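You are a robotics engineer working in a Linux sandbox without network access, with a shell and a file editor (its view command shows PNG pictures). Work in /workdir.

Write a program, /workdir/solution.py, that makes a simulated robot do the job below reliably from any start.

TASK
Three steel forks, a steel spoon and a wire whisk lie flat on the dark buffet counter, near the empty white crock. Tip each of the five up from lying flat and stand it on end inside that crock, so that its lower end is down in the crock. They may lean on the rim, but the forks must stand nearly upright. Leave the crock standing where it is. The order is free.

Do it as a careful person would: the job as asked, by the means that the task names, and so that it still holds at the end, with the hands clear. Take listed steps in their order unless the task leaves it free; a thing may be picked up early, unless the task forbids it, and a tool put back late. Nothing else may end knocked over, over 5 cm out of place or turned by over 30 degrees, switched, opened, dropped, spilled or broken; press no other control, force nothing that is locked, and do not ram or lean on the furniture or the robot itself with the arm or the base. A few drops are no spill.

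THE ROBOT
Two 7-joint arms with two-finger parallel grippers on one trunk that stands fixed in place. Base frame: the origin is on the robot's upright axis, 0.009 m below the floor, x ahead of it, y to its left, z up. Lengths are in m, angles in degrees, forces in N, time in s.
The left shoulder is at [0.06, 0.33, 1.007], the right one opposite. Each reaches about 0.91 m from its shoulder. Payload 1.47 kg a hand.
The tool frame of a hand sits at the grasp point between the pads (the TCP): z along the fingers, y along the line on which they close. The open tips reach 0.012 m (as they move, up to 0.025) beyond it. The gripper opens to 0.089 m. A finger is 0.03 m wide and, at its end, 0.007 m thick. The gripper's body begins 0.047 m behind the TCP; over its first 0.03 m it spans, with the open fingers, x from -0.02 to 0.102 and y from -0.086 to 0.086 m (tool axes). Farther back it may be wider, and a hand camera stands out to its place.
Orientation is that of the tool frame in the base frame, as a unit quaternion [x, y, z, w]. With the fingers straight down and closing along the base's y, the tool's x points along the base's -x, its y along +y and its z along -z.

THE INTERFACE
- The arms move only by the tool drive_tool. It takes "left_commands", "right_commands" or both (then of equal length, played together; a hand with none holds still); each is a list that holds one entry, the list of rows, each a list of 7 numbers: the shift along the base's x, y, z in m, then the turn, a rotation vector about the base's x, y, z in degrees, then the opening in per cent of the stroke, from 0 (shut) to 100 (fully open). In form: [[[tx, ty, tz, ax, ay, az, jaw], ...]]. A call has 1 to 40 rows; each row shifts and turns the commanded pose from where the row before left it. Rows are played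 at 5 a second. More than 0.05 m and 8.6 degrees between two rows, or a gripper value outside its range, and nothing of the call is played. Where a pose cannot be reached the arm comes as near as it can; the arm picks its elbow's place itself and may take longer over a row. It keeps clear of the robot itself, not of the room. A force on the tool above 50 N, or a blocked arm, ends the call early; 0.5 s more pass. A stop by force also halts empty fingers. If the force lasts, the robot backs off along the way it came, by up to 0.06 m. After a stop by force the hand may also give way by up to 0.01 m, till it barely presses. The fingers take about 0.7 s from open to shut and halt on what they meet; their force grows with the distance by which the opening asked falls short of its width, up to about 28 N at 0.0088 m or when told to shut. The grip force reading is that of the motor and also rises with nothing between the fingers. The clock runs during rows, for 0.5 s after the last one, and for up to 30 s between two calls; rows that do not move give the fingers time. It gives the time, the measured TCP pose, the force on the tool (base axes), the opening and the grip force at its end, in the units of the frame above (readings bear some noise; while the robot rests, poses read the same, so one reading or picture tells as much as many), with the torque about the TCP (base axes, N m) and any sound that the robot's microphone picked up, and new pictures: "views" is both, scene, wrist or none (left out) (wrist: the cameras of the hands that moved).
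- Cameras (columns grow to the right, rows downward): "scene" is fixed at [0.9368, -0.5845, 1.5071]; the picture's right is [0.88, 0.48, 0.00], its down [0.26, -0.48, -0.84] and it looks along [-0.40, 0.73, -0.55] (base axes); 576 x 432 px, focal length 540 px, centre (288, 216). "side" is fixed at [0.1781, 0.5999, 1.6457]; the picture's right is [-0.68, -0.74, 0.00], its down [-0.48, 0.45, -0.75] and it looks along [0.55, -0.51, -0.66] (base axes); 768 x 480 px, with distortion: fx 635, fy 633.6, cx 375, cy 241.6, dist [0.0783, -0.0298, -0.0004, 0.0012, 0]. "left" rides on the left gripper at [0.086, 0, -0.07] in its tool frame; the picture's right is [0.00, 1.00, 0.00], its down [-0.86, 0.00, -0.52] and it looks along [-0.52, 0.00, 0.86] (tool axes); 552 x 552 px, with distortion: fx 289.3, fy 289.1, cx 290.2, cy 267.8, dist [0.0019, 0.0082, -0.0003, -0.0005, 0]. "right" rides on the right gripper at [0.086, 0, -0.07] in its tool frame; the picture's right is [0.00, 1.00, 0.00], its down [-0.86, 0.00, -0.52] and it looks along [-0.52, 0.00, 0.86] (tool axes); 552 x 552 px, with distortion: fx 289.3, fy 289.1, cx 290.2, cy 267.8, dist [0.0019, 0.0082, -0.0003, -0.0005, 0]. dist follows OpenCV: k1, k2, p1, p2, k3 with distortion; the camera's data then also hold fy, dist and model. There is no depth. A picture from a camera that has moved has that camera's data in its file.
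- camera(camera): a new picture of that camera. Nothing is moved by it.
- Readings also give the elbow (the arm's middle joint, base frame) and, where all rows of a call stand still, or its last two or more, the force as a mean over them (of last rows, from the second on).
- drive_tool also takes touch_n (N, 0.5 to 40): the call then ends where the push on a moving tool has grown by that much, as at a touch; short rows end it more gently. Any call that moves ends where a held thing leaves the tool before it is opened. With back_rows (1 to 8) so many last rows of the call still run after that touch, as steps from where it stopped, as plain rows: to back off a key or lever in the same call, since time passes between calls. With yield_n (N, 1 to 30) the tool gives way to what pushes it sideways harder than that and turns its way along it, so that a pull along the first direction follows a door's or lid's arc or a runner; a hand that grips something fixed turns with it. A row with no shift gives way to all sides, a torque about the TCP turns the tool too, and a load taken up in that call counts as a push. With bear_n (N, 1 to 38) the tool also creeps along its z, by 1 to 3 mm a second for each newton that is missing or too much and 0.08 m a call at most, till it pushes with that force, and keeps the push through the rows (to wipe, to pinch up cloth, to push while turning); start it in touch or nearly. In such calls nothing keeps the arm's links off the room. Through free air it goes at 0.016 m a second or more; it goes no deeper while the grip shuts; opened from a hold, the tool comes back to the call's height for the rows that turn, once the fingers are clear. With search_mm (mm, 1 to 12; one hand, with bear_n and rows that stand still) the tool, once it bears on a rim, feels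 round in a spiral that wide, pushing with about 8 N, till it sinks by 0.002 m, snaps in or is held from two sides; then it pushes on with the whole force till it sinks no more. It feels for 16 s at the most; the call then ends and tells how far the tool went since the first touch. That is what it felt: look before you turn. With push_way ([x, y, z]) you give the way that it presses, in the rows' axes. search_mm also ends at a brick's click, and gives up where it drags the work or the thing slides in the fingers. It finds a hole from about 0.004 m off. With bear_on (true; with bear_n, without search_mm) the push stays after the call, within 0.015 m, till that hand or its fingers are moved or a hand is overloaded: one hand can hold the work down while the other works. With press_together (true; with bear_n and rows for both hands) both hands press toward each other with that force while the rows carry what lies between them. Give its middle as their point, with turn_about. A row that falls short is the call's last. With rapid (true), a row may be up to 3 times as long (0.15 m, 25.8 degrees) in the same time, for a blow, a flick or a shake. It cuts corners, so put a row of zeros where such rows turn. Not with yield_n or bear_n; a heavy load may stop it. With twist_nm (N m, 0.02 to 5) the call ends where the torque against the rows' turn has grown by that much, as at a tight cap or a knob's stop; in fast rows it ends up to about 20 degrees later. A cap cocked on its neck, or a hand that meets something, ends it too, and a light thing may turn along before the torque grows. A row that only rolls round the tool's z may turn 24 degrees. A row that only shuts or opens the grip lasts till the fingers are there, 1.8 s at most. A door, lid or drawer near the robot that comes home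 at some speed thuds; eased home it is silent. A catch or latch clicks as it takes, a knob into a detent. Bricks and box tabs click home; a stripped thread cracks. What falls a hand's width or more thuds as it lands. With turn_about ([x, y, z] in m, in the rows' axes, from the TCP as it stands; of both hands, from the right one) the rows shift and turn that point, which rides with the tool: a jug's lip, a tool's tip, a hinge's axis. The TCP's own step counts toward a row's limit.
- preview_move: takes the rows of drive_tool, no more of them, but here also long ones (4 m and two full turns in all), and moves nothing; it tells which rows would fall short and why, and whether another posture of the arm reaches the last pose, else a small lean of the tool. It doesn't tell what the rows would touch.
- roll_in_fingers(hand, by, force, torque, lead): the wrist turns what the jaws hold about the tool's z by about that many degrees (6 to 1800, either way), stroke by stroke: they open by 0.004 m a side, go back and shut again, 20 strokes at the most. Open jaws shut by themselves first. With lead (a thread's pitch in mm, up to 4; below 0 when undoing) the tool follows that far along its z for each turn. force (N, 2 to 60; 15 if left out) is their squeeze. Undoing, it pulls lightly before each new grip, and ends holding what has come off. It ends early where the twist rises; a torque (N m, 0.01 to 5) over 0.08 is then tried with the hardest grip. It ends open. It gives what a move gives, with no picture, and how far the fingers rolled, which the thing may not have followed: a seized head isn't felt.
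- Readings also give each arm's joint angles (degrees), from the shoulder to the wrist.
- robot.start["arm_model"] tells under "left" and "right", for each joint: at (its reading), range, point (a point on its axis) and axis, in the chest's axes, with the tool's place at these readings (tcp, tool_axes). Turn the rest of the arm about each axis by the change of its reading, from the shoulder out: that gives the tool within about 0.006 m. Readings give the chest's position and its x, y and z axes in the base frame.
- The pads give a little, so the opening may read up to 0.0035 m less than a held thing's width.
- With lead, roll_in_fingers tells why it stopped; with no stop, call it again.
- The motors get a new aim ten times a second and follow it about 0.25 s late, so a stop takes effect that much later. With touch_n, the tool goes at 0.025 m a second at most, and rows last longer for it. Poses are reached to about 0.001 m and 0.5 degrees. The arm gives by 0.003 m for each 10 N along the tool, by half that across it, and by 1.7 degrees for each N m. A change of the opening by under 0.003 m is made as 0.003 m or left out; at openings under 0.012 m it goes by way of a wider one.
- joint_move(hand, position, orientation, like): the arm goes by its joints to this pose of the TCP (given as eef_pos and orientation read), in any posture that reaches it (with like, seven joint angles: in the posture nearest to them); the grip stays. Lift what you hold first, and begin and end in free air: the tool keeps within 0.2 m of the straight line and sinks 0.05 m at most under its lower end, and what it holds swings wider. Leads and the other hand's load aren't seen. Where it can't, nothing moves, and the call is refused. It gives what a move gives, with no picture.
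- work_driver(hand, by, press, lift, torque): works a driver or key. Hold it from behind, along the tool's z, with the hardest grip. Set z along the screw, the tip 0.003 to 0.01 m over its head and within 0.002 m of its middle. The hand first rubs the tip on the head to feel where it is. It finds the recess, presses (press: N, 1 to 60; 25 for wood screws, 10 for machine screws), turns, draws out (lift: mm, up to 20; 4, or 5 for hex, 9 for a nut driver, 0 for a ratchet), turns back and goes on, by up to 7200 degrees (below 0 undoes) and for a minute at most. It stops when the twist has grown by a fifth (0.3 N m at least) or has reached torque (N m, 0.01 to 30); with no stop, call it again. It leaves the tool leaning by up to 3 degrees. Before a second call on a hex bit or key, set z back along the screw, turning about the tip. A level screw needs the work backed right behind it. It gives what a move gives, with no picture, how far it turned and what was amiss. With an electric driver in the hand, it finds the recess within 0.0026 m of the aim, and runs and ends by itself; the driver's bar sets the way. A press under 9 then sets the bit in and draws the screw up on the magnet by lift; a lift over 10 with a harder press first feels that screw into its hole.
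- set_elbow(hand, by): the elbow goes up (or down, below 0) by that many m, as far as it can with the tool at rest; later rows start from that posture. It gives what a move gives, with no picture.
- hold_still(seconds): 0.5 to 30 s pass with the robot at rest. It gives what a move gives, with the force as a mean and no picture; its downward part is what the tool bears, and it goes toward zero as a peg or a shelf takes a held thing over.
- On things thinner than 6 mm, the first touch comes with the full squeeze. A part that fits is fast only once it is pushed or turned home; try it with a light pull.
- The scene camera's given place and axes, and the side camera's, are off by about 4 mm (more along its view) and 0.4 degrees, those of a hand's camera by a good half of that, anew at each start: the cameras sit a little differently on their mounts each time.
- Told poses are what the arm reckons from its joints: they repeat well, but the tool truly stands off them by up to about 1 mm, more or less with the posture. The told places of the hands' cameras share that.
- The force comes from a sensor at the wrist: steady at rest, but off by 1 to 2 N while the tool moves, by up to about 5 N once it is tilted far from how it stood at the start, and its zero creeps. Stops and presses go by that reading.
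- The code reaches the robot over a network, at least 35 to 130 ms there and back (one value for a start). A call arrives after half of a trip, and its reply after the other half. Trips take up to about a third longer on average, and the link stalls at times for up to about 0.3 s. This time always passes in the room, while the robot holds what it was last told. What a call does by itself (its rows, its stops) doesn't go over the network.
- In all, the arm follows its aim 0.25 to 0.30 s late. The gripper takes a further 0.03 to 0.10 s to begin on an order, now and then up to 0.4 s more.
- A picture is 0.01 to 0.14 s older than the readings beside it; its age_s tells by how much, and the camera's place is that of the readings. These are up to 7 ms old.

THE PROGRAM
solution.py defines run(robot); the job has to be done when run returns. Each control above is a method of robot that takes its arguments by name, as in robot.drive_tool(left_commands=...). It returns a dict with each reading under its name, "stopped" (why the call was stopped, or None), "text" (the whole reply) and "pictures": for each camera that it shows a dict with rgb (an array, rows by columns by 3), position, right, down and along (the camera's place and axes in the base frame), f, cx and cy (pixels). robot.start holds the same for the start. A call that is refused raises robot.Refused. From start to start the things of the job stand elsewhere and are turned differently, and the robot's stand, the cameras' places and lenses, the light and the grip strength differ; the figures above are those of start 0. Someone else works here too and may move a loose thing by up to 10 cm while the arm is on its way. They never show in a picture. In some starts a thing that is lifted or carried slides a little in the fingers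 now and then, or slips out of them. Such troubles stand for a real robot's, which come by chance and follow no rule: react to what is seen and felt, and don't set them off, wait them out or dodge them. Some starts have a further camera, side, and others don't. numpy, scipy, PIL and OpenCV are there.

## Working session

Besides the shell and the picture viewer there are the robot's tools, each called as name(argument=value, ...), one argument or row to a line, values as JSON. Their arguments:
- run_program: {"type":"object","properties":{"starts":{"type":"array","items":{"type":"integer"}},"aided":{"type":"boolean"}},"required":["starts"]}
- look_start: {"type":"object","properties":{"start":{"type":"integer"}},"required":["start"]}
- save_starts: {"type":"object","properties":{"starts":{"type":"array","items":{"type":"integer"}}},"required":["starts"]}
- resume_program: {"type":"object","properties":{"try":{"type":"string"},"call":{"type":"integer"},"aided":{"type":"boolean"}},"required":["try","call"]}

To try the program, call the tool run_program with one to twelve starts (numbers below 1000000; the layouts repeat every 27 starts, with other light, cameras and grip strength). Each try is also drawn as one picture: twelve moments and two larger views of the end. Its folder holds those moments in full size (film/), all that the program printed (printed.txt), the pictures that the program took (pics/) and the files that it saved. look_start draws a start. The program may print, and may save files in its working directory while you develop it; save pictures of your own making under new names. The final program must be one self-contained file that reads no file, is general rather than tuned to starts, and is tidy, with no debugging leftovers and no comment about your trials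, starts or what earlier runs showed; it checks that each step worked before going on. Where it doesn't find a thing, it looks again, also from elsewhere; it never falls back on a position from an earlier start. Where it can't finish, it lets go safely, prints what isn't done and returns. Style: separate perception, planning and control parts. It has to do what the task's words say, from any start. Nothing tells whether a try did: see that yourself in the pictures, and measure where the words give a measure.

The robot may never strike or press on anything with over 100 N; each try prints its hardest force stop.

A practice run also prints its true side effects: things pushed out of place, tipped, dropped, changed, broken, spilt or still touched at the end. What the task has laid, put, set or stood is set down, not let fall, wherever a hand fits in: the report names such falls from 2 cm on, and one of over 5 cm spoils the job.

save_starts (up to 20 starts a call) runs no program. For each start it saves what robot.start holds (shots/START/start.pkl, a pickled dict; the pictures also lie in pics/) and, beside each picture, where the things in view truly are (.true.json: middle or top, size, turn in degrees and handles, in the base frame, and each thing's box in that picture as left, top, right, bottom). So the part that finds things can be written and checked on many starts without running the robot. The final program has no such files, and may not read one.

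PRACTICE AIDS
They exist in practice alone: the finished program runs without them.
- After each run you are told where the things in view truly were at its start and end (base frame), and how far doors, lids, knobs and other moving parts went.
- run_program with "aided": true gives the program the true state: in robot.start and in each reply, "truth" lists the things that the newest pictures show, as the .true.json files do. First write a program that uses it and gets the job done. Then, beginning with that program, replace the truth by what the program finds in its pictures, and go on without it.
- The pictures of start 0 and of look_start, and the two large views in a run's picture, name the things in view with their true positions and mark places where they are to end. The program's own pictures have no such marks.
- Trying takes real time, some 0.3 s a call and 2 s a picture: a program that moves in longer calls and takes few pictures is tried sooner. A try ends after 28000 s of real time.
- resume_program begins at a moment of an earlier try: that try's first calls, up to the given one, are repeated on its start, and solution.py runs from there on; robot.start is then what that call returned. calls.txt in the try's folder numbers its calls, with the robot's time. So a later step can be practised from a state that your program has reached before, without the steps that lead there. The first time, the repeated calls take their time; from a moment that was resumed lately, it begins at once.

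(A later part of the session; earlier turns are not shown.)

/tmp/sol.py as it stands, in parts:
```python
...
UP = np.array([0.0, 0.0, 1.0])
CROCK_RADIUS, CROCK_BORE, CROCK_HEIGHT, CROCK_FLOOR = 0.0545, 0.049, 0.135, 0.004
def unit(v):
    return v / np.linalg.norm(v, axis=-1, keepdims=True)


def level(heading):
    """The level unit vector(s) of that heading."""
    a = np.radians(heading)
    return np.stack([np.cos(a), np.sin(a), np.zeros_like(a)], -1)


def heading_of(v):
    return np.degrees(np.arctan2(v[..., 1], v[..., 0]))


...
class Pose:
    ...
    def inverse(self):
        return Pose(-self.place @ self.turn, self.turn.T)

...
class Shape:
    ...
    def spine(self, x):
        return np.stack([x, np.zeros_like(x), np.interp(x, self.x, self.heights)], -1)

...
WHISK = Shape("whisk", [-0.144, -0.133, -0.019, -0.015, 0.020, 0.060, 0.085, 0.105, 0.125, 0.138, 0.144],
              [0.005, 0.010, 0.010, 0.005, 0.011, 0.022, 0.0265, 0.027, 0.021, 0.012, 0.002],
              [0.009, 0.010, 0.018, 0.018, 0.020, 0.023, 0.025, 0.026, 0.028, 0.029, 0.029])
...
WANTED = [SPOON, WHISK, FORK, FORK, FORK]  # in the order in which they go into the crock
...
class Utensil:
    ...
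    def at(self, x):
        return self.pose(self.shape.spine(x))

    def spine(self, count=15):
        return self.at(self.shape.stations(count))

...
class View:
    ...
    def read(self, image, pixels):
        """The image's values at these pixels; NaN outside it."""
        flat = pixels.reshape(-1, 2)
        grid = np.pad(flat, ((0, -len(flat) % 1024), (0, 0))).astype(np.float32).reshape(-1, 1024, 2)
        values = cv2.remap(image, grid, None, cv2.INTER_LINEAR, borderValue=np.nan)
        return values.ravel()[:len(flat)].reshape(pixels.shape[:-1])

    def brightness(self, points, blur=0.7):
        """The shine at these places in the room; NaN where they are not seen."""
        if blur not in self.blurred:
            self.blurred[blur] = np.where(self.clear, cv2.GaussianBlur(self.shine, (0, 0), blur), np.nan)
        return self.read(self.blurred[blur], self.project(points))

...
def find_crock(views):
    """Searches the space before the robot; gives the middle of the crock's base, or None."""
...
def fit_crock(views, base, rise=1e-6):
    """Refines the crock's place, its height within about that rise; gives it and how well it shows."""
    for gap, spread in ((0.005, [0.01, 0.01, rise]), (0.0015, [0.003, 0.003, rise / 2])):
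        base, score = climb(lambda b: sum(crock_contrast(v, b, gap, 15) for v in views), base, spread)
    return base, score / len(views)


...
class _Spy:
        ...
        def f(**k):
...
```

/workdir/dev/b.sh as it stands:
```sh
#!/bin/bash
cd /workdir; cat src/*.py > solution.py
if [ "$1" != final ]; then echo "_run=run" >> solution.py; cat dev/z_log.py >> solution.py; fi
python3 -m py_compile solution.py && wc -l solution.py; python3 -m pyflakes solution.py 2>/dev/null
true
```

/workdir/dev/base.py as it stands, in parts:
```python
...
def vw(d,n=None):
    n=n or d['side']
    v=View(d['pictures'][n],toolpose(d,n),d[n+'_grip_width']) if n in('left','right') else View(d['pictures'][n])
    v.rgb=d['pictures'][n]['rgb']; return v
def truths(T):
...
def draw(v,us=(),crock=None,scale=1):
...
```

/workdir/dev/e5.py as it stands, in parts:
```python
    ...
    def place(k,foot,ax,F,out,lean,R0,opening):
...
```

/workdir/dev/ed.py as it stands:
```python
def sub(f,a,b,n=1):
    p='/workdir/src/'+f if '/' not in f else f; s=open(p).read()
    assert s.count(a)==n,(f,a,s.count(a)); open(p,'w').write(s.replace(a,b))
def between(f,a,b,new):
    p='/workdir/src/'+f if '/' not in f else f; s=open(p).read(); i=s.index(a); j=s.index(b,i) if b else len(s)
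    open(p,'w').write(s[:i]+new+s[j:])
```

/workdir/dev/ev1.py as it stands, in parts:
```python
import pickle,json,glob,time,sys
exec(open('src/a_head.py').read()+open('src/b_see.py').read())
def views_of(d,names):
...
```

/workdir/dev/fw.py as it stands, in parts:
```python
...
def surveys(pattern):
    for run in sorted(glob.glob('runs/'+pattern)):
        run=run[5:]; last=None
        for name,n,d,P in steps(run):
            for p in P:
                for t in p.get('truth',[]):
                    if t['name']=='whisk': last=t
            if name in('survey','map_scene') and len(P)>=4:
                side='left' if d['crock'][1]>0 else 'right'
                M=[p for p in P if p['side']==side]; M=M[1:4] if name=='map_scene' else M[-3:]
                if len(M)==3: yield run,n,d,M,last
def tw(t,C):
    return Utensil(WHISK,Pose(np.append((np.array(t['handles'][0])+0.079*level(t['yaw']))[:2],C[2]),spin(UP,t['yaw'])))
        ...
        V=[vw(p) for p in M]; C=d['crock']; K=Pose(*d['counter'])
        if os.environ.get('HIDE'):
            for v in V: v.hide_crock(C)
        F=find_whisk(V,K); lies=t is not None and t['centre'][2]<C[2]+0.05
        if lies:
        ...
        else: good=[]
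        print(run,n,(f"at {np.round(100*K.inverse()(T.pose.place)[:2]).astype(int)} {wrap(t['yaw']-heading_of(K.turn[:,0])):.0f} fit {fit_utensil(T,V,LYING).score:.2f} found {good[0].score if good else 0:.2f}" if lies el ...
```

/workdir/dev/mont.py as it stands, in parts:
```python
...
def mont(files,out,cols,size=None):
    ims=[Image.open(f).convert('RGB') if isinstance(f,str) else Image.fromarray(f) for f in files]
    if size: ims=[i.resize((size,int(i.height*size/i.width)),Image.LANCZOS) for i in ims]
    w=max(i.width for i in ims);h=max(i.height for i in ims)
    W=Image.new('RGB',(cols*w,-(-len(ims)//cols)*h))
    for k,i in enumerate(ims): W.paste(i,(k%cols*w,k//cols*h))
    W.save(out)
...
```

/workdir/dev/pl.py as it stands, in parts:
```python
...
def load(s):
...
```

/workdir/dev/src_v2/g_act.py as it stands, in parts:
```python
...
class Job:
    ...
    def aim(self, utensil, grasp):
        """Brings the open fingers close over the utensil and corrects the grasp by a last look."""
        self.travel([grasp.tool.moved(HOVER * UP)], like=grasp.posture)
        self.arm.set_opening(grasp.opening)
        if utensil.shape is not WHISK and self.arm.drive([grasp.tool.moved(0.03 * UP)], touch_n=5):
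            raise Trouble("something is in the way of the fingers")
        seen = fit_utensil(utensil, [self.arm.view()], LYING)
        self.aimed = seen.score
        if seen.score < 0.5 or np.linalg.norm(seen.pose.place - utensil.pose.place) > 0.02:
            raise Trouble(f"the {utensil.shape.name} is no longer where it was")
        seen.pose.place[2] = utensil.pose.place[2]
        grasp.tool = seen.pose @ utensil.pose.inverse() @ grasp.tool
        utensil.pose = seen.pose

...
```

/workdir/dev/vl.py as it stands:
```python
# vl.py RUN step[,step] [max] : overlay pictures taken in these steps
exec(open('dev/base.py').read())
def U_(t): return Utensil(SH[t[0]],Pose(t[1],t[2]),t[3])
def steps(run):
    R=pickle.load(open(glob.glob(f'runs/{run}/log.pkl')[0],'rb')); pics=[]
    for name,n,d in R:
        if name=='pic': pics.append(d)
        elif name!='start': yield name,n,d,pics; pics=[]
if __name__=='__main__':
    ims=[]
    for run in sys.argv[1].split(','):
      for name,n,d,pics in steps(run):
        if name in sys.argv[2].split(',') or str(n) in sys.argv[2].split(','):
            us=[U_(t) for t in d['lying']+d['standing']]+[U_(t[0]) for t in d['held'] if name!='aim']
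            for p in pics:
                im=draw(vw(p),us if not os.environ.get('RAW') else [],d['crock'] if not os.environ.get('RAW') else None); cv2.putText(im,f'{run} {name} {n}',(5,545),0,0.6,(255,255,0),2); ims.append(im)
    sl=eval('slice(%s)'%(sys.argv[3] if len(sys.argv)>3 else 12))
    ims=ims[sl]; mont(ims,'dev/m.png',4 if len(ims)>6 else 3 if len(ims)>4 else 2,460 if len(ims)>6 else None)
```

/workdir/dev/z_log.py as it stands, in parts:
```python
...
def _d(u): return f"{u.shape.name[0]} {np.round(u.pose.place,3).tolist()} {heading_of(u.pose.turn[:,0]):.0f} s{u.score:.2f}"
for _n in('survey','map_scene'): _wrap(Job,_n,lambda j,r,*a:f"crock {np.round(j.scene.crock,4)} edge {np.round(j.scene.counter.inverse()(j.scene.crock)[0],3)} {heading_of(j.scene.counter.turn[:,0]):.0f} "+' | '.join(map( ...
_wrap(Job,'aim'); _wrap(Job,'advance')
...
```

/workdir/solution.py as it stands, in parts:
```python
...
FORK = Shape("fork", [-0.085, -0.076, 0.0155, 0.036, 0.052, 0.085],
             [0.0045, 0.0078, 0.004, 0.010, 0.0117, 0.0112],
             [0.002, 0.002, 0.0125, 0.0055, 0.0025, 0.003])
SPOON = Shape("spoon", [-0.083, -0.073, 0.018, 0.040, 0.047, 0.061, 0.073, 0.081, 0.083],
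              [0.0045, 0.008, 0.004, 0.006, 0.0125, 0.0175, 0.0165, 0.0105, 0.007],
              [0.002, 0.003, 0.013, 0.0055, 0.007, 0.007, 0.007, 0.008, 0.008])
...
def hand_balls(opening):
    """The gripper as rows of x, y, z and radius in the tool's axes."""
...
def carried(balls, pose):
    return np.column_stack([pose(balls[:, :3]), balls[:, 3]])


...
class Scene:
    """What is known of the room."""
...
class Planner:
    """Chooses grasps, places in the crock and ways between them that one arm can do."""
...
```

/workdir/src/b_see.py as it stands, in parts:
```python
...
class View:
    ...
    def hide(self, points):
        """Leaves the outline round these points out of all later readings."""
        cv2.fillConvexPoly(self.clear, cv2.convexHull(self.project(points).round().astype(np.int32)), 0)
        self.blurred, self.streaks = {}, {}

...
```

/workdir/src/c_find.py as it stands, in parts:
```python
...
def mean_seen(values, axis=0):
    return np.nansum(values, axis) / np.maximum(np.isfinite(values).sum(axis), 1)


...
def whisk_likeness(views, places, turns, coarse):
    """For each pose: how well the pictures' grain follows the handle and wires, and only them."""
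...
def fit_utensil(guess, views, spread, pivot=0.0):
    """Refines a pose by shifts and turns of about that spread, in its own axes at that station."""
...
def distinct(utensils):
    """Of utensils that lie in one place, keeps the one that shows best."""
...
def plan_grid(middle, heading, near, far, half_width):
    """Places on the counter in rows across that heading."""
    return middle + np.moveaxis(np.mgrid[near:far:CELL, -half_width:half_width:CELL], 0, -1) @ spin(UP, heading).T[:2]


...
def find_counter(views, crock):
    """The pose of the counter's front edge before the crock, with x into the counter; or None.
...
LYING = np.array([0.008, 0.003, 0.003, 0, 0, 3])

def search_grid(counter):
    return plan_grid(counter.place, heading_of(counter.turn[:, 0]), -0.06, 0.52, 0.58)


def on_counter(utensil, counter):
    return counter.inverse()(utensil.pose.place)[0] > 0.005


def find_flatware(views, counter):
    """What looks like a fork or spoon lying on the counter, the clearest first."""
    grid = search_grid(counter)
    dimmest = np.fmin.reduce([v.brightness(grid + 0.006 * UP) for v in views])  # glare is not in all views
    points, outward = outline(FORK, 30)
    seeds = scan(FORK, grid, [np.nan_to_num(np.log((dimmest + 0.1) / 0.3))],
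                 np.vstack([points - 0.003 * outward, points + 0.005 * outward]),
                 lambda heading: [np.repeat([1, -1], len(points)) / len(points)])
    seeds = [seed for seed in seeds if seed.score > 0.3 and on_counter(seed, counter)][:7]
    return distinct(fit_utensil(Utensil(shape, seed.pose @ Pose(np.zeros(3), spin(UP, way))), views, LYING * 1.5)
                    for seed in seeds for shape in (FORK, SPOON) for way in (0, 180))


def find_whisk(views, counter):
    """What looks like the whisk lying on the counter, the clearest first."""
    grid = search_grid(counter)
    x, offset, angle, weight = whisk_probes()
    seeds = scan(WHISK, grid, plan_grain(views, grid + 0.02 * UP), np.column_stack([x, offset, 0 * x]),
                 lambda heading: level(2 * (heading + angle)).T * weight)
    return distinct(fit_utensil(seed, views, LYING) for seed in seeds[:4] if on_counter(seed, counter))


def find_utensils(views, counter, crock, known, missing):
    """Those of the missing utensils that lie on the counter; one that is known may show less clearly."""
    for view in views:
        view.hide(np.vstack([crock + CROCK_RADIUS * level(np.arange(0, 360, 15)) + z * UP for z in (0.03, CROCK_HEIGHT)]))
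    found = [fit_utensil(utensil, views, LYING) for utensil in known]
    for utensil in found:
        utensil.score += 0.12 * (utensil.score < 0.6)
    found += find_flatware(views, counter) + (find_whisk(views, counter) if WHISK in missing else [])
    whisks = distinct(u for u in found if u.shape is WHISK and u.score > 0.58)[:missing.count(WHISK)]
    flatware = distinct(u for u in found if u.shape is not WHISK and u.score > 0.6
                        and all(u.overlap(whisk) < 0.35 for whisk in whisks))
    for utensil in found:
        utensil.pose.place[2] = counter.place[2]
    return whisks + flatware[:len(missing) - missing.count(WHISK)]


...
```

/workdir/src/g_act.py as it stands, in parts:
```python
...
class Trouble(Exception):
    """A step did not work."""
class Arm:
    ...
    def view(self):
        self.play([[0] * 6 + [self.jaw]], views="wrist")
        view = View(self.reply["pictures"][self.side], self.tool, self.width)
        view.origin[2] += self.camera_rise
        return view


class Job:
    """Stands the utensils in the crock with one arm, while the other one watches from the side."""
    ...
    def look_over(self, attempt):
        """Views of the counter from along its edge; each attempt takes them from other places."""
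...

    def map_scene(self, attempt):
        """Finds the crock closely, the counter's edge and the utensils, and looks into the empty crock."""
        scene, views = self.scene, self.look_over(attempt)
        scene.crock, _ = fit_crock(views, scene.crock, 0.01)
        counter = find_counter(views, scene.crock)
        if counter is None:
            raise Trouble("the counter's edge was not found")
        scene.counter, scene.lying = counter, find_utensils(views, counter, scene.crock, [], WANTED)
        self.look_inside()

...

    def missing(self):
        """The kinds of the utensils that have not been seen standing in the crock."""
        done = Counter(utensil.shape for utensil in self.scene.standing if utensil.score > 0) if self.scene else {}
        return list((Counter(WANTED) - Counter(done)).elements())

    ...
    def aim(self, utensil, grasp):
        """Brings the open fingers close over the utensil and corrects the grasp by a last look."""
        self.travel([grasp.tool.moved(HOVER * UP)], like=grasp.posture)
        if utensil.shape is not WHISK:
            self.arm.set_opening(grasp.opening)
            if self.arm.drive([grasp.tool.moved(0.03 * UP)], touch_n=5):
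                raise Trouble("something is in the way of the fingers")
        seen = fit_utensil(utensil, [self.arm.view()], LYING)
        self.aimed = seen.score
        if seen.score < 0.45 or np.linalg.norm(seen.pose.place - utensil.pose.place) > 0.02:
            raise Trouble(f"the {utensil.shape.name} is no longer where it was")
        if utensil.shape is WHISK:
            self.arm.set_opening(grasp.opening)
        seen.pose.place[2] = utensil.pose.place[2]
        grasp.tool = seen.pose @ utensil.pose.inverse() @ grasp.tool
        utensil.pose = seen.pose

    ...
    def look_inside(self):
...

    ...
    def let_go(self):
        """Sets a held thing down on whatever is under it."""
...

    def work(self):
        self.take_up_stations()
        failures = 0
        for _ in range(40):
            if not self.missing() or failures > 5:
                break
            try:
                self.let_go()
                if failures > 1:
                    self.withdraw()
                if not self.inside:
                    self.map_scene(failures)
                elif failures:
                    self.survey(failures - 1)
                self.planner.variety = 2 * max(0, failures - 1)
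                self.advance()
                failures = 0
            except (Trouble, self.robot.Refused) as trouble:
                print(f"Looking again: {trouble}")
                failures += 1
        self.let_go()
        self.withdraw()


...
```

View /workdir/dev/m.png

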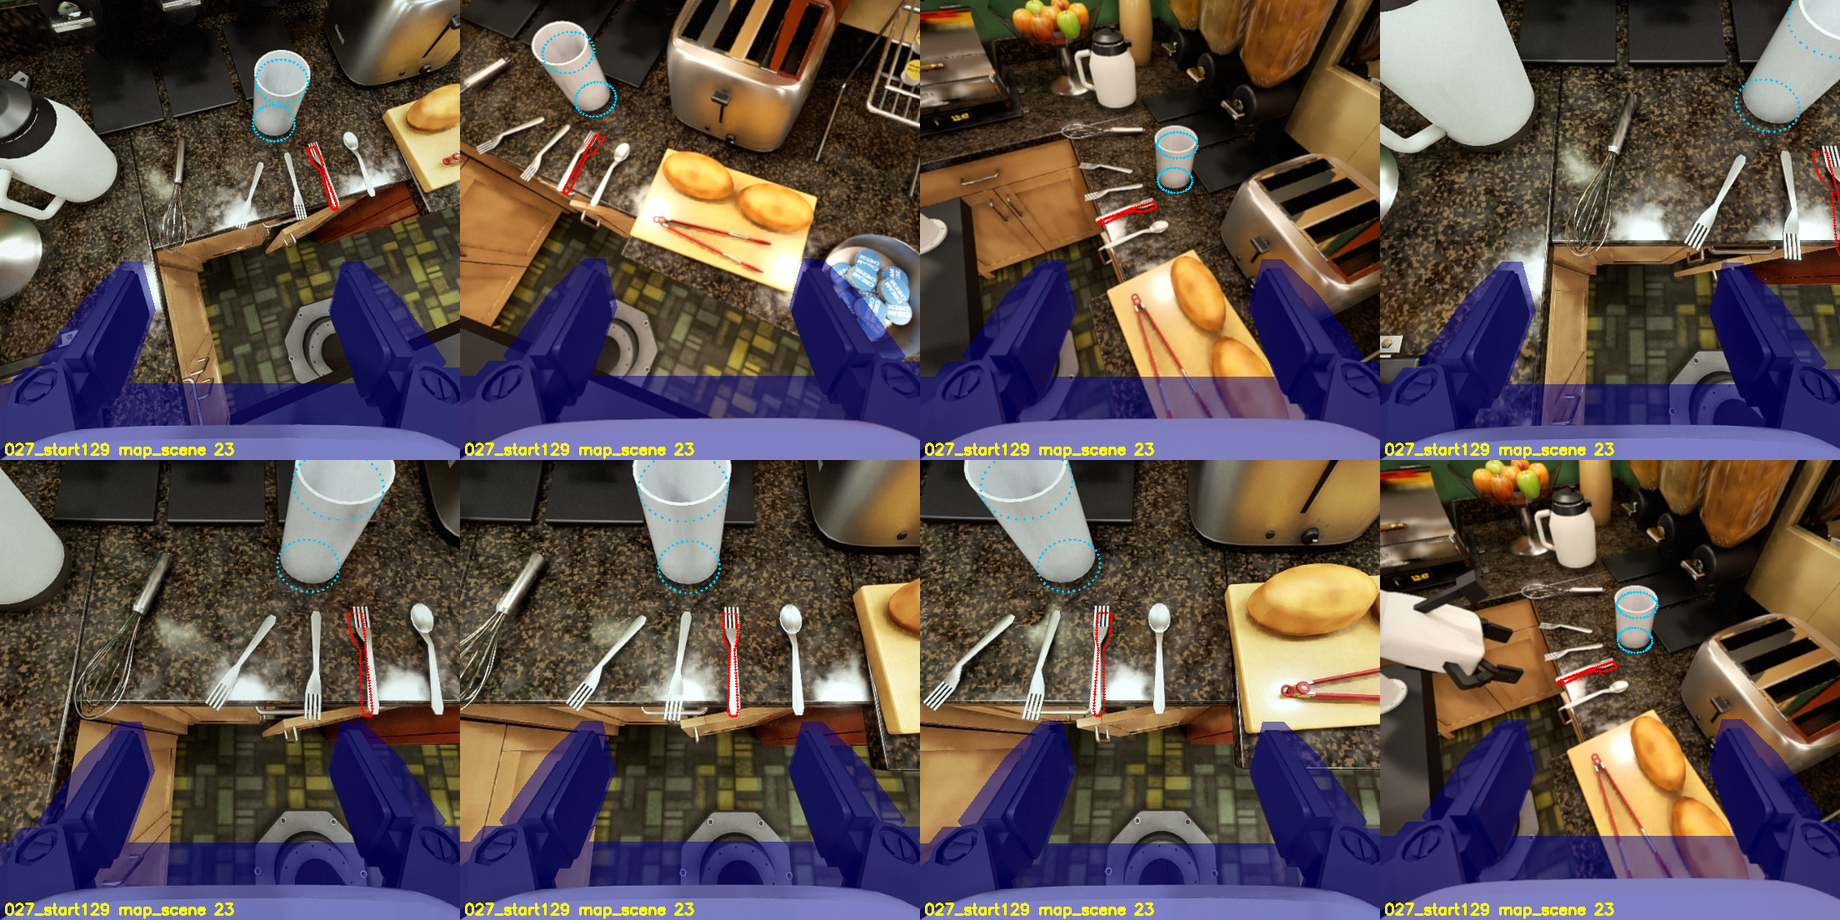

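```bash
cd /workdir && export OMP_NUM_THREADS=1 OPENBLAS_NUM_THREADS=1; cat > dev/cf.py <<'EOF'
exec(open('dev/vl.py').read().split("if __name__")[0])
old=crock_contrast
FOOT=0.0
def new(view, bases, gap, count):
    away = heading_of(bases - view.origin)[:, None]
    spread = np.linalg.norm((bases - view.origin)[:, :2], axis=1)[:, None]
    flank = 90 + np.degrees(np.arcsin(np.minimum(1, CROCK_RADIUS / spread)))
    share = np.concatenate([np.linspace(-1, 1, 2 * count), np.linspace(1.3, 2.2, count), np.ones(count), -np.ones(count)])
    height = np.concatenate([np.ones(2 * count), np.full(count, FOOT), np.tile(np.linspace(0.2, 0.9, count), 2)])
    outward = level(away + flank * share)
    points = bases[:, None] + CROCK_RADIUS * outward + CROCK_HEIGHT * height[:, None] * UP
    rim = slice(0, 3 * count)
    outward[:, rim] = unit(np.cross(points[:, rim] - view.origin, np.cross(UP, outward[:, rim])))
    outward[:, 2*count:3*count]*=-1
    step = view.brightness(points - gap * outward) - view.brightness(points + gap * outward)
    return np.nan_to_num(np.tanh(step / 0.4)).mean(1)
E=[]
for run in sorted(glob.glob('runs/02[4567]_*')):
    R=pickle.load(open(run+'/log.pkl','rb')); st=R[0][2]; name,n,d,P=[x for x in steps(run[5:]) if x[0]=='map_scene'][0]
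    if len(P)<7: continue
    T,_=truths(st['truth']); crock_contrast=old; A=[vw(st,'scene'),vw(P[0]),vw(P[1])]; C=find_crock(A); V=[vw(p) for p in P[3:-3]]; e=[C-T,fit_crock(V,C,0.01)[0]-T]
    crock_contrast=new
    for FOOT in (0.02,0.04): e.append(fit_crock(V,C,0.01)[0]-T)
    e.append(fit_crock(A[1:],C,0.01)[0]-T)
    e.append(fit_crock(V+[vw(p) for p in P[-2:]],C,0.01)[0]-T)
    e=np.round(1e3*np.array(e)).astype(int); E.append(e); print(run[5:],*e,flush=True)
print(np.mean(E,0).round(1).tolist(),np.std(E,0).round(1).tolist())
EOF
python3 dev/cf.py
```

```text
024_start1 [-4  1 10] [-1  1 -1] [  0   1 -27] [  0   1 -20] [-1  1  3] [-1  0  1]
024_start12 [-3  0  2] [3 0 4] [  4   0 -26] [  4   0 -20] [0 2 7] [2 0 5]
024_start14 [-2  4  1] [ 1 -1  5] [  1  -1 -32] [  1  -1 -31] [-6  5 16] [ 1 -1  5]
024_start3 [-3 -2 13] [ 0 -3  2] [  0  -3 -29] [  0  -3 -29] [ 1 -5 12] [ 0 -3  3]
024_start4 [ 0  6 -4] [-1  2  1] [ -1   2 -34] [ -1   2 -28] [-3  2  5] [-1  2  1]
024_start9 [ 2 -1  1] [-4 -5  1] [ -3  -4 -32] [ -3  -4 -25] [-2 -2  8] [-3 -4  1]
025_start111 [-6  2 11] [2 3 0] [  3   3 -31] [  3   3 -31] [1 4 2] [2 3 0]
025_start119 [-1 -2  0] [2 1 1] [  3   2 -38] [  2   2 -18] [-3  1  4] [2 1 2]
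025_start120 [-5  0 14] [ 4 -3 -1] [  4  -3 -30] [  4  -3 -24] [-5  1  7] [ 3 -3  1]
025_start121 [2 5 7] [0 2 3] [  0   2 -28] [  0   2 -19] [1 1 2] [0 1 4]
025_start123 [-6 -7  8] [ 4 -2  2] [  4  -2 -30] [  4  -2 -23] [-1 -3  9] [ 3 -3  2]
025_start125 [-3 -2 12] [2 0 3] [  3   0 -28] [  3   0 -28] [ 0 -1  6] [1 0 4]
025_start126 [-2 -1  0] [0 2 2] [  1   2 -31] [  1   3 -31] [-2  2  6] [0 3 1]
026_start127 [-4  2 10] [3 3 4] [  4   3 -26] [  4   3 -26] [1 3 2] [3 3 6]
026_start128 [-1 -4  5] [1 1 3] [  2   1 -13] [  1   1 -16] [2 1 3] [1 1 4]
026_start129 [-1  2  9] [0 0 1] [  1   0 -20] [  1   0 -20] [-3  5  3] [0 0 1]
026_start130 [1 2 8] [2 0 1] [  3   0 -28] [  3   0 -21] [3 2 4] [2 0 2]
026_start131 [-5 -1  9] [ 0 -1  0] [  1  -1 -33] [  1  -1 -23] [-3  1  4] [ 0 -1  1]
026_start132 [3 4 6] [1 2 0] [  1   2 -18] [  1   2 -35] [0 3 3] [1 2 0]
026_start133 [ 1 -3 -2] [ 2 -5  0] [  3  -5 -34] [  3  -5 -34] [-4 -5  7] [ 2 -5  2]
026_start134 [-5  0  8] [ 3  0 -4] [  3   0 -23] [  3   0 -26] [0 0 0] [ 3  0 -3]
027_start116 [-5 -2 12] [-2  2  1] [ -1   1 -15] [-1  1  3] [-10   3  10] [-1  1  1]
027_start129 [-1  2  9] [  0   0 -22] [  0   0 -15] [  0   0 -18] [-3  5  3] [  0   0 -27]
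027_start134 [-5  0  8] [ 4  0 -5] [  4   0 -18] [  4   0 -22] [0 0 0] [  4   0 -22]
[[-2.2, 0.2, 6.5], [1.1, -0.0, 0.0], [1.7, 0.0, -26.6], [1.6, 0.0, -23.5], [-1.5, 1.1, 5.2], [1.0, -0.1, -0.2]] [[2.7, 2.9, 4.9], [2.0, 2.2, 5.1], [1.9, 2.1, 6.7], [1.9, 2.2, 7.6], [2.8, 2.7, 3.7], [1.6, 2.1, 7.6]]
```

```bash
cd /workdir && export OMP_NUM_THREADS=1 OPENBLAS_NUM_THREADS=1; sed -i '/\*=-1/d; s/(0.02,0.04)/(0.0,0.02)/' dev/cf.py; python3 dev/cf.py | tail -8
```

```text
026_start131 [-5 -1  9] [ 0 -1  0] [ 0 -1  0] [ 0 -1 -1] [-3  1  3] [ 0 -1  0]
026_start132 [3 4 6] [1 2 0] [1 2 0] [ 1  2 -1] [-1  2  3] [ 1  2 -1]
026_start133 [ 1 -3 -2] [ 2 -5  0] [ 3 -6  0] [ 2 -6  0] [-4 -6  7] [ 2 -5  1]
026_start134 [-5  0  8] [ 3  0 -4] [ 3  0 -3] [ 3  0 -4] [0 0 0] [ 4  0 -3]
027_start116 [-5 -2 12] [-2  2  1] [-2  2  2] [-2  2  1] [-4  0  3] [-1  1  0]
027_start129 [-1  2  9] [  0   0 -22] [0 0 2] [0 0 0] [-3  4  3] [0 1 0]
027_start134 [-5  0  8] [ 4  0 -5] [ 4  0 -3] [ 4  0 -5] [0 0 0] [ 3  0 -3]
[[-2.2, 0.2, 6.5], [1.1, -0.0, 0.0], [1.4, 0.0, 1.5], [1.0, -0.0, 0.5], [-1.1, 0.4, 4.6], [1.2, -0.1, 1.0]] [[2.7, 2.9, 4.9], [2.0, 2.2, 5.1], [1.9, 2.3, 2.1], [1.9, 2.3, 2.2], [2.0, 2.5, 2.8], [1.6, 2.1, 2.0]]
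```

```bash
cd /workdir && export OMP_NUM_THREADS=1 OPENBLAS_NUM_THREADS=1; python3 - <<'EOF'
exec(open('/workdir/dev/ed.py').read())
between('b_see.py','    share = np.concatenate','    step = view','''    rim, foot, sides = np.linspace(-1, 1, 2 * count), np.linspace(1.3, 2.2, count), np.repeat([1, -1], count)
    height = np.concatenate([np.ones(2 * count), np.full(count, 0.02), np.tile(np.linspace(0.2, 0.9, count), 2)])
    outward = level(away + flank * np.concatenate([rim, foot, sides]))
    points = bases[:, None] + CROCK_RADIUS * outward + CROCK_HEIGHT * height[:, None] * UP
    arcs = slice(0, 3 * count)
    outward[:, arcs] = unit(np.cross(points[:, arcs] - view.origin, np.cross(UP, outward[:, arcs])))
''')
between('g_act.py','    def map_scene','    def missing','''    def map_scene(self, views):
        """Finds the crock and the counter's edge closely, and looks into the empty crock."""
        self.scene.crock, _ = fit_crock(views, self.scene.crock, 0.01)
        counter = find_counter(views, self.scene.crock)
        if counter is None:
            raise Trouble("the counter's edge was not found")
        self.scene.counter = counter
        self.look_inside()

    def survey(self, attempt):
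        """Finds what lies on the counter; that may be a utensil that did not stay in the crock."""
        scene, views = self.scene, self.look_over(attempt)
        if not (self.touched or scene.standing):
            self.map_scene(views)
        scene.lying = find_utensils(views, scene.counter, scene.crock, scene.lying, self.missing())
        if len(scene.lying + scene.standing) > len(WANTED):
            scene.standing = [utensil for utensil in scene.standing if utensil.score > 0]

''')
sub('g_act.py','''                if not self.inside:
                    self.map_scene(failures)
                elif failures:
                    self.survey(failures - 1)
                self.planner.variety = 2 * max(0, failures - 1)
''','''                if failures or not step:
                    self.survey(repeats)
                self.planner.variety = 2 * repeats
''')
sub('g_act.py','for _ in range(40):','for step in range(40):')
sub('g_act.py','''            try:
                self.let_go()
                if failures > 1:
''','''            repeats = max(0, failures - 1)
            try:
                self.let_go()
                if repeats:
''')
sub('/workdir/dev/z_log.py',"for _n in('survey','map_scene')","for _n in('survey',)")
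between('/workdir/dev/fw.py',"                M=[p for p","def tw","""                if int(run[:3])<27:
                    M=[p for p in P if p['side']==side]; M=M[1:4] if name=='map_scene' else M[-3:]
                else:
                    i=max(i for i,p in enumerate(P) if p['side']!=side); M=P[i-4:i]
                if run=='027_start129': d['crock'][2]=d['counter'][0][2]=0.855
                if len(M)>=3: yield run,n,d,M,last
""")
sub('/workdir/dev/fw.py',"""        if os.environ.get('HIDE'):
            for v in V: v.hide_crock(C)
""","""        for v in V: v.hide(np.vstack([C + CROCK_RADIUS * level(np.arange(0, 360, 15)) + z * UP for z in (0.03, CROCK_HEIGHT)]))
""")
sub('/workdir/dev/fw.py',"""if good else 0:.2f}" if""","""if good else 0:.2f} single {np.round([whisk_likeness([v],good[0].pose.place[None],good[0].pose.turn[None],False)[0] for v in V],2) if good else ''}" if""")
EOF
python3 dev/fw.py '027*' 026_start134
```

```text
027_start116 22 at [14 22] -26 fit 0.69 found 0.68 single [0.75 0.66 0.63 0.31] false 0.40
027_start129 23 at [11 28] 164 fit 0.73 found 0.73 single [ 0.78  0.76  0.44 -0.01] false 0.49
027_start129 40 at [11 28] 164 fit 0.76 found 0.76 single [0.8  0.77 0.28 0.  ] false 0.46
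027_start129 58 at [11 28] 164 fit 0.59 found 0.59 single [ 0.59  0.58 -0.03  0.  ] false 0.38
027_start129 77 at [11 28] 164 fit 0.81 found 0.80 single [0.98 0.38 0.22 0.  ] false 0.41
027_start129 95 at [11 28] 164 fit 0.76 found 0.76 single [0.8  0.77 0.29 0.  ] false 0.44
027_start129 113 at [11 28] 164 fit 0.60 found 0.60 single [0.55 0.62 0.03 0.  ] false 0.39
027_start134 23 at [ 9 22] 45 fit 0.69 found 0.69 single [0.69 0.82 0.65 0.11] false 0.51
026_start134 20 at [ 9 22] 45 fit 0.88 found 0.82 single [ 0.9   0.46 -0.  ] false 0.45
026_start134 35 at [ 9 22] 45 fit 0.91 found 0.91 single [ 0.98  0.44 -0.01] false 0.42
026_start134 96 at [31 13] -15 fit 0.56 found 0.00 single  false 0.53
026_start134 231 at [31 13] -15 fit 0.55 found 0.53 single [0.31 0.49 0.  ] false 0.45
026_start134 240 at [31 13] -15 fit 0.74 found 0.74 single [0.41 0.71 0.28] false 0.48
026_start134 249 at [31 13] -15 fit 0.45 found 0.00 single  false 0.51
026_start134 259 at [31 13] -15 fit 0.52 found 0.54 single [0.32 0.5  0.  ] false 0.45
026_start134 268 at [31 13] -15 fit 0.72 found 0.73 single [0.38 0.69 0.3 ] false 0.43
```

```bash
cd /workdir && export OMP_NUM_THREADS=1 OPENBLAS_NUM_THREADS=1; cat > dev/fw2.py <<'EOF'
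exec(open('dev/fw.py').read().split("if __name__=='__main__':\n")[0])
out=[]
for pat in sys.argv[2:]:
    for run,n,d,M,t in surveys(pat):
        V=[vw(p) for p in M]; C=d['crock']; K=Pose(*d['counter'])
        if run in('024_start3','024_start12','025_start127'): K=find_counter(V,C)
        if K is None: continue
        for v in V: v.hide(np.vstack([C + CROCK_RADIUS * level(np.arange(0, 360, 15)) + z * UP for z in (0.03, CROCK_HEIGHT)]))
        F=find_whisk(V,K); lies=t is not None and t['centre'][2]<C[2]+0.05; good=[]
        if lies:
            T=tw(t,C); good=[u for u in F if np.linalg.norm(u.spine()-T.spine(),axis=1).max()<0.03]; seeded=bool(good)
            F=[u for u in F if u not in good]; good=good or [fit_utensil(T,V,LYING)]
        out.append((run,n,M,C,(K.place,K.turn),[(u.pose.place,u.pose.turn,u.score) for u in good],[(u.pose.place,u.pose.turn,u.score) for u in F],lies and seeded))
pickle.dump(out,open(sys.argv[1],'wb'))
EOF
(python3 dev/fw2.py /tmp/w1.pkl '024*' '025*' '027*' & python3 dev/fw2.py /tmp/w2.pkl '026*' '020*'; wait); cat > dev/fw3.py <<'EOF'
exec(open('dev/fw.py').read().split("if __name__=='__main__':\n")[0])
D=pickle.load(open('/tmp/w1.pkl','rb'))+pickle.load(open('/tmp/w2.pkl','rb'))
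def views(M,C):
    V=[vw(p) for p in M]
    for v in V: v.hide(np.vstack([C + CROCK_RADIUS * level(np.arange(0, 360, 15)) + z * UP for z in (0.03, CROCK_HEIGHT)]))
    return V
W=lambda c:Utensil(WHISK,Pose(c[0],c[1]),c[2])
if __name__=='__main__':
    print(len(D),'true',np.round(sorted(d[5][0][2] for d in D if d[5]),2),'unseeded',[(d[0],d[1]) for d in D if d[5] and not d[7]])
    F=sorted(((c[2],i,j) for i,d in enumerate(D) for j,c in enumerate(d[6])),reverse=True); print('false',np.round([f[0] for f in F[:25]],2)); ims=[]
    for s,i,j in F[:12]:
        u=W(D[i][6][j]); v=max(views(*D[i][2:4]),key=lambda v:whisk_likeness([v],u.pose.place[None],u.pose.turn[None],False)[0]); ims.append(draw(v,[u])[:380])
    mont(ims,'dev/m.png',4,420)
EOF
python3 dev/fw3.py
```

```text
73 true [0.45 0.52 0.53 0.54 0.55 0.56 0.56 0.59 0.6  0.65 0.68 0.68 0.69 0.69
 0.7  0.71 0.72 0.73 0.73 0.73 0.73 0.73 0.73 0.73 0.73 0.74 0.74 0.75
 0.75 0.76 0.76 0.76 0.76 0.76 0.77 0.78 0.78 0.79 0.8  0.8  0.8  0.8
 0.81 0.81 0.81 0.82 0.82 0.82 0.83 0.83 0.84 0.84 0.84 0.85 0.85 0.86
 0.87 0.89 0.89 0.91 0.92 0.93] unseeded [('026_start134', 96), ('026_start134', 249)]
false [0.64 0.63 0.56 0.55 0.55 0.54 0.54 0.53 0.53 0.53 0.53 0.52 0.52 0.52
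 0.52 0.52 0.52 0.51 0.51 0.51 0.5  0.49 0.49 0.49 0.49]
```

View /workdir/dev/m.png

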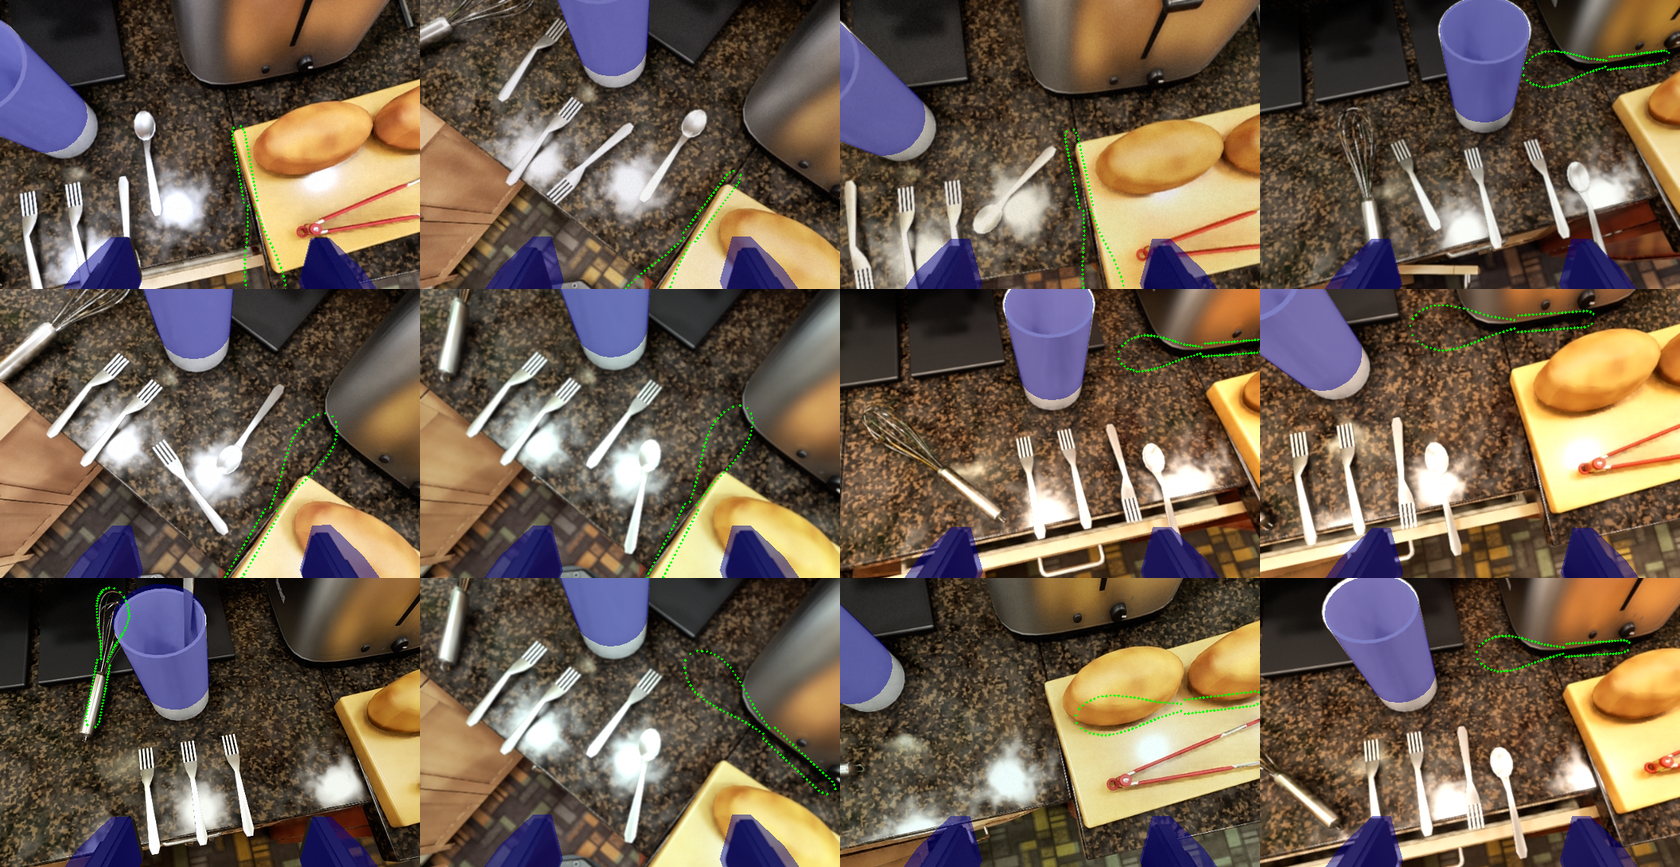

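```bash
cd /workdir && export OMP_NUM_THREADS=1 OPENBLAS_NUM_THREADS=1; cat > dev/fw4.py <<'EOF'
exec(open('dev/fw3.py').read().split("if __name__=='__main__':\n    print")[0])
F=sorted(((c[2],np.round(100*Pose(*d[4]).inverse()(c[0])[:2]).astype(int).tolist()) for d in D for c in d[6]),reverse=True)
print([(round(float(s),2),p) for s,p in F[:30]]); print([(round(float(s),2),p) for s,p in F if p[1]>-17][:30])
EOF
python3 dev/fw4.py
```

```text
[(0.64, [5, -26]), (0.63, [6, -26]), (0.56, [6, -26]), (0.55, [26, -22]), (0.55, [13, -25]), (0.54, [13, -25]), (0.54, [26, -26]), (0.53, [26, -27]), (0.53, [34, 12]), (0.53, [25, -27]), (0.53, [10, -43]), (0.52, [26, -27]), (0.52, [25, -27]), (0.52, [26, -27]), (0.52, [26, -27]), (0.52, [3, -41]), (0.52, [6, -13]), (0.51, [10, -44]), (0.51, [26, -27]), (0.51, [25, -27]), (0.5, [9, 36]), (0.49, [26, -22]), (0.49, [25, -27]), (0.49, [6, -26]), (0.49, [25, -27]), (0.49, [6, -26]), (0.49, [25, -23]), (0.49, [25, -26]), (0.49, [8, 36]), (0.49, [9, 37])]
[(0.53, [34, 12]), (0.52, [6, -13]), (0.5, [9, 36]), (0.49, [8, 36]), (0.49, [9, 37]), (0.49, [10, 41]), (0.48, [10, 41]), (0.48, [7, 17]), (0.47, [8, 36]), (0.47, [10, 37]), (0.47, [8, 36]), (0.47, [9, 36]), (0.47, [9, 36]), (0.47, [3, 36]), (0.47, [10, 36]), (0.47, [8, 36]), (0.47, [8, 36]), (0.47, [41, 25]), (0.46, [8, 36]), (0.46, [3, 36]), (0.46, [8, -9]), (0.46, [8, 35]), (0.46, [10, 36]), (0.46, [29, 23]), (0.45, [3, 36]), (0.45, [30, 28]), (0.45, [12, 35]), (0.45, [29, 28]), (0.44, [12, 35]), (0.44, [40, 25])]
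```

```bash
cd /workdir && export OMP_NUM_THREADS=1 OPENBLAS_NUM_THREADS=1; cat > dev/fw4.py <<'EOF'
exec(open('dev/fw3.py').read().split("if __name__=='__main__':\n    print")[0])
def gleam(u,V):
    x=np.linspace(-0.125,-0.025,15); P=u.at(x)[:,None]+np.arange(-0.018,0.0181,0.003)[:,None]*u.pose.turn[:,1]
    B=np.array([np.log(v.brightness(P,1.5)+0.1) for v in V])
    return mean_seen(np.tanh((B[...,3:-3].max(-1)-B[...,[0,-1]].max(-1))/0.6).ravel())
T=[];F=[]
for d in D:
    V=views(*d[2:4]); K=Pose(*d[4])
    T+=[(c[2],gleam(W(c),V)) for c in d[5]]; F+=[(c[2],gleam(W(c),V),*K.inverse()(c[0])[:2]) for c in d[6]]
T=np.array(T);F=np.array(F)
print('true gleam',np.sort(T[:,1]).round(2))
for w in(0,0.3,0.5):
    print(w,np.sort(T[:,0]+w*T[:,1])[:12].round(2)); i=np.argsort(-F[:,0]-w*F[:,1])[:10]; print(np.column_stack([F[i,0]+w*F[i,1],F[i]]).round(2).tolist())
EOF
python3 dev/fw4.py
```

```text
true gleam [0.47 0.51 0.51 0.52 0.54 0.59 0.6  0.6  0.65 0.68 0.71 0.71 0.73 0.73
 0.73 0.76 0.76 0.78 0.78 0.8  0.8  0.8  0.81 0.82 0.82 0.82 0.84 0.84
 0.84 0.85 0.85 0.87 0.87 0.88 0.89 0.89 0.89 0.89 0.9  0.9  0.9  0.9
 0.9  0.91 0.91 0.91 0.91 0.91 0.91 0.92 0.92 0.92 0.93 0.93 0.93 0.93
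 0.95 0.95 0.96 0.98 0.98 0.98]
0 [0.45 0.52 0.53 0.54 0.55 0.56 0.56 0.59 0.6  0.65 0.68 0.68]
[[0.64, 0.64, 0.28, 0.05, -0.26], [0.63, 0.63, 0.31, 0.06, -0.26], [0.56, 0.56, -0.31, 0.06, -0.26], [0.55, 0.55, -0.27, 0.26, -0.22], [0.55, 0.55, -0.04, 0.13, -0.25], [0.54, 0.54, 0.06, 0.13, -0.25], [0.54, 0.54, -0.24, 0.26, -0.26], [0.53, 0.53, -0.25, 0.26, -0.27], [0.53, 0.53, 0.89, 0.34, 0.12], [0.53, 0.53, -0.26, 0.25, -0.27]]
0.3 [0.73 0.76 0.79 0.8  0.81 0.81 0.85 0.86 0.87 0.91 0.92 0.93]
[[0.8, 0.53, 0.89, 0.34, 0.12], [0.72, 0.64, 0.28, 0.05, -0.26], [0.72, 0.49, 0.78, 0.08, 0.36], [0.72, 0.63, 0.31, 0.06, -0.26], [0.71, 0.5, 0.7, 0.09, 0.36], [0.7, 0.47, 0.79, 0.08, 0.36], [0.69, 0.47, 0.72, 0.08, 0.36], [0.69, 0.47, 0.74, 0.08, 0.36], [0.69, 0.46, 0.75, 0.08, -0.09], [0.68, 0.49, 0.64, 0.09, 0.37]]
0.5 [0.92 0.92 0.95 0.98 0.99 1.   1.04 1.04 1.05 1.05 1.05 1.06]
[[0.97, 0.53, 0.89, 0.34, 0.12], [0.88, 0.49, 0.78, 0.08, 0.36], [0.86, 0.47, 0.79, 0.08, 0.36], [0.85, 0.5, 0.7, 0.09, 0.36], [0.84, 0.46, 0.75, 0.08, -0.09], [0.83, 0.47, 0.74, 0.08, 0.36], [0.83, 0.47, 0.72, 0.08, 0.36], [0.83, 0.46, 0.75, 0.1, 0.36], [0.82, 0.47, 0.69, 0.08, 0.36], [0.81, 0.46, 0.71, 0.08, 0.35]]
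```

```bash
cd /workdir && grep -h "^# pick" runs/02[4567]*/printed.txt | awk '{for(i=1;i<=NF;i++) if($i=="aim") print $3,$(i+1),$(i+3)}' | sort -k2 | head -14 | tr '\n' ';'; echo; for r in 026_start133 026_start128 025_start125; do grep -n "^# pick w" -A24 runs/$r/printed.txt | tail -13 | cut -c1-150 | grep -v "joint\|views"; echo; done
```

```text
w 0.62 -0.036;w 0.64 -0.036;w 0.64 -0.036;f 0.69 -0.074;s 0.71 -0.072;w 0.72 -0.036;f 0.73 -0.074;s 0.74 -0.072;f 0.75 -0.002;f 0.77 -0.074;f 0.77 -0.074;f 0.78 -0.074;f 0.78 -0.074;f 0.78 -0.074;
101-      0      > wh [0.798, 0.257, 1.001] y36 t84
102-      77 drive l {} t 144.3 [0.7881, 0.2457, 0.9803] F [0.2, -0.4, -0.1] w 0.0208 q [31, 35, -25, 84, -32, 35, -110]  
103-      0      > wh [0.798, 0.257, 1.002] y35 t84
104-      78 drive l {'touch_n': 1.2} t 146.5 [0.8008, 0.2535, 0.9796] F [0.2, -0.3, -0.3] w 0.0208 q [24, 38, -18, 75, -23, 42, -121]  
105-      0      > wh [0.813, 0.267, 1.0] y33 t77
106-      79 drive l {} t 147.9 [0.8009, 0.2536, 0.9796] F [0.0, 0.0, 0.1] w 0.0275 q [24, 38, -18, 75, -23, 42, -121]  
107-      0      > sp [0.813, 0.216, 0.937] y141 t82; wh [0.814, 0.273, 0.99] y42 t62
108-      80 drive l {} t 151.0 [0.73, 0.2389, 1.069] F [0.2, 0.1, 0.4] w 0.0275 q [30, 21, -18, 87, -28, 50, -119]  
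109-      81 drive l {} t 152.8 [0.7298, 0.2391, 1.069] F [-0.1, 0.2, 0.6] w 0.0883 q [30, 21, -18, 86, -28, 50, -119]  

103-      0      > wh [0.781, 0.302, 0.999] y35 t83
104-      77 drive l {} t 146.2 [0.7697, 0.2935, 0.98] F [0.8, -0.8, -0.2] w 0.0201 q [19, 29, -13, 90, -45, 37, -102]  
105-      0      > wh [0.78, 0.302, 1.001] y34 t83
106-      78 drive l {'touch_n': 1.2} t 148.4 [0.7816, 0.3018, 0.9798] F [0.7, -0.8, -0.2] w 0.0201 q [13, 32, -7, 82, -34, 42, -114]  
107-      0      > wh [0.794, 0.312, 0.999] y37 t76
108-      79 drive l {} t 149.9 [0.7816, 0.3018, 0.9798] F [0.9, -0.5, 0.5] w 0.0272 q [13, 32, -7, 82, -34, 42, -114]  
109-      0      > wh [0.801, 0.317, 0.997] y37 t72
110-      80 drive l {} t 152.9 [0.7113, 0.2813, 1.0664] F [0.8, -0.5, 0.0] w 0.0272 q [17, 16, -6, 93, -36, 50, -113]  
111-      81 drive l {} t 154.7 [0.7123, 0.2822, 1.0663] F [0.6, -0.5, 0.1] w 0.0887 q [17, 16, -6, 93, -35, 50, -114]  

121-      0      > wh [0.767, 0.32, 1.003] y27 t83
122-      93 drive l {} t 183.9 [0.7564, 0.3127, 0.9821] F [0.0, 0.1, -1.0] w 0.0205 q [10, 26, -2, 93, -52, 39, -98]  
123-      0      > wh [0.767, 0.32, 1.005] y27 t83
124-      94 drive l {'touch_n': 1.2} t 186.1 [0.7673, 0.3203, 0.9818] F [-0.1, -0.2, -1.0] w 0.0205 q [6, 29, 2, 87, -42, 43, -109]  
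125-      0      > wh [0.78, 0.33, 1.003] y32 t77
126-      95 drive l {} t 187.5 [0.7674, 0.3215, 0.982] F [0.0, -0.3, -0.5] w 0.0271 q [5, 29, 1, 87, -42, 43, -109]  
127-      0      > wh [0.785, 0.337, 1.002] y35 t73; sp [0.785, 0.282, 0.94] y135 t82
128-      96 drive l {} t 190.7 [0.6983, 0.2989, 1.0691] F [-0.3, 0.3, -0.8] w 0.0276 q [7, 13, 4, 96, -38, 51, -112]  
129-      97 drive l {} t 192.3 [0.6984, 0.299, 1.069] F [-0.2, 0.3, -0.9] w 0.0888 q [7, 13, 4, 96, -38, 51, -112]  
```

```bash
cd /workdir && python3 - <<'EOF'
exec(open('/workdir/dev/ed.py').read())
between('c_find.py','def search_grid','def find_flatware','''def search_grid(counter):
    return plan_grid(counter([0, 0.1, 0]), heading_of(counter.turn[:, 0]), -0.06, 0.52, 0.5)


def on_counter(seeds, counter, right):
    """Those of the seeds that have their middle on the counter, at most that far right of the crock."""
    return [seed for seed in seeds if (counter.inverse()(seed.pose.place)[:2] > [0.005, -right]).all()]


''')
sub('c_find.py','seeds = [seed for seed in seeds if seed.score > 0.3 and on_counter(seed, counter)][:7]','seeds = [seed for seed in on_counter(seeds, counter, 0.32)[:7] if seed.score > 0.3]')
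sub('c_find.py','return distinct(fit_utensil(seed, views, LYING) for seed in seeds[:4] if on_counter(seed, counter))','return distinct(fit_utensil(seed, views, LYING * 1.5) for seed in on_counter(seeds, counter, 0.18)[:4])')
sub('c_find.py','u.score > 0.58)','u.score > 0.54)')
sub('g_act.py','if seen.score < 0.45 or','if seen.score < 0.5 or')
EOF
cat > dev/z_resume.py <<'EOF'

# ---- resume support: restore what the earlier try knew ----
def _resume(RUN,CALL):
    R=pickle.load(open(f'/workdir/runs/{RUN}/log.pkl','rb')); st=R[0][2]; d=[x for n,c,x in R if n in('advance','survey','map_scene') and c<=CALL][-1]
    SH={'fork':FORK,'spoon':SPOON,'whisk':WHISK}; U=lambda t:Utensil(SH[t[0]],Pose(t[1],t[2]),t[3])
    init=Job.__init__
    def i2(self,robot):
        for k in('arm_model','chest position','chest axes'): robot.start.setdefault(k,st[k])
        init(self,robot)
    Job.__init__=i2
    def stations(self):
        crock=d['crock']; self.arm,self.watcher=sorted(self.arms,key=lambda arm:np.linalg.norm(arm.kinematics.shoulder-crock))
        self.scene=Scene(Pose(*d['counter']),crock,[U(t) for t in d['lying']],[U(t) for t in d['standing']],carried(hand_balls(Arm.STROKE)+[0,0,0,0.04],self.watcher.tool))
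        self.planner=Planner(self.arm.kinematics,self.scene); self.sighting,_=fit_crock([self.watcher.view()],crock,0.01); self.touched=True
        self.arm.camera_rise=crock[2]-[x for n,c,x in R if n in('survey','map_scene')][0]['crock'][2]; self.look_inside()
    Job.take_up_stations=stations
EOF
dev/b.sh; cat dev/z_resume.py >> solution.py; echo "_resume('026_start134',88)" >> solution.py
```

```text
1422 solution.py
```

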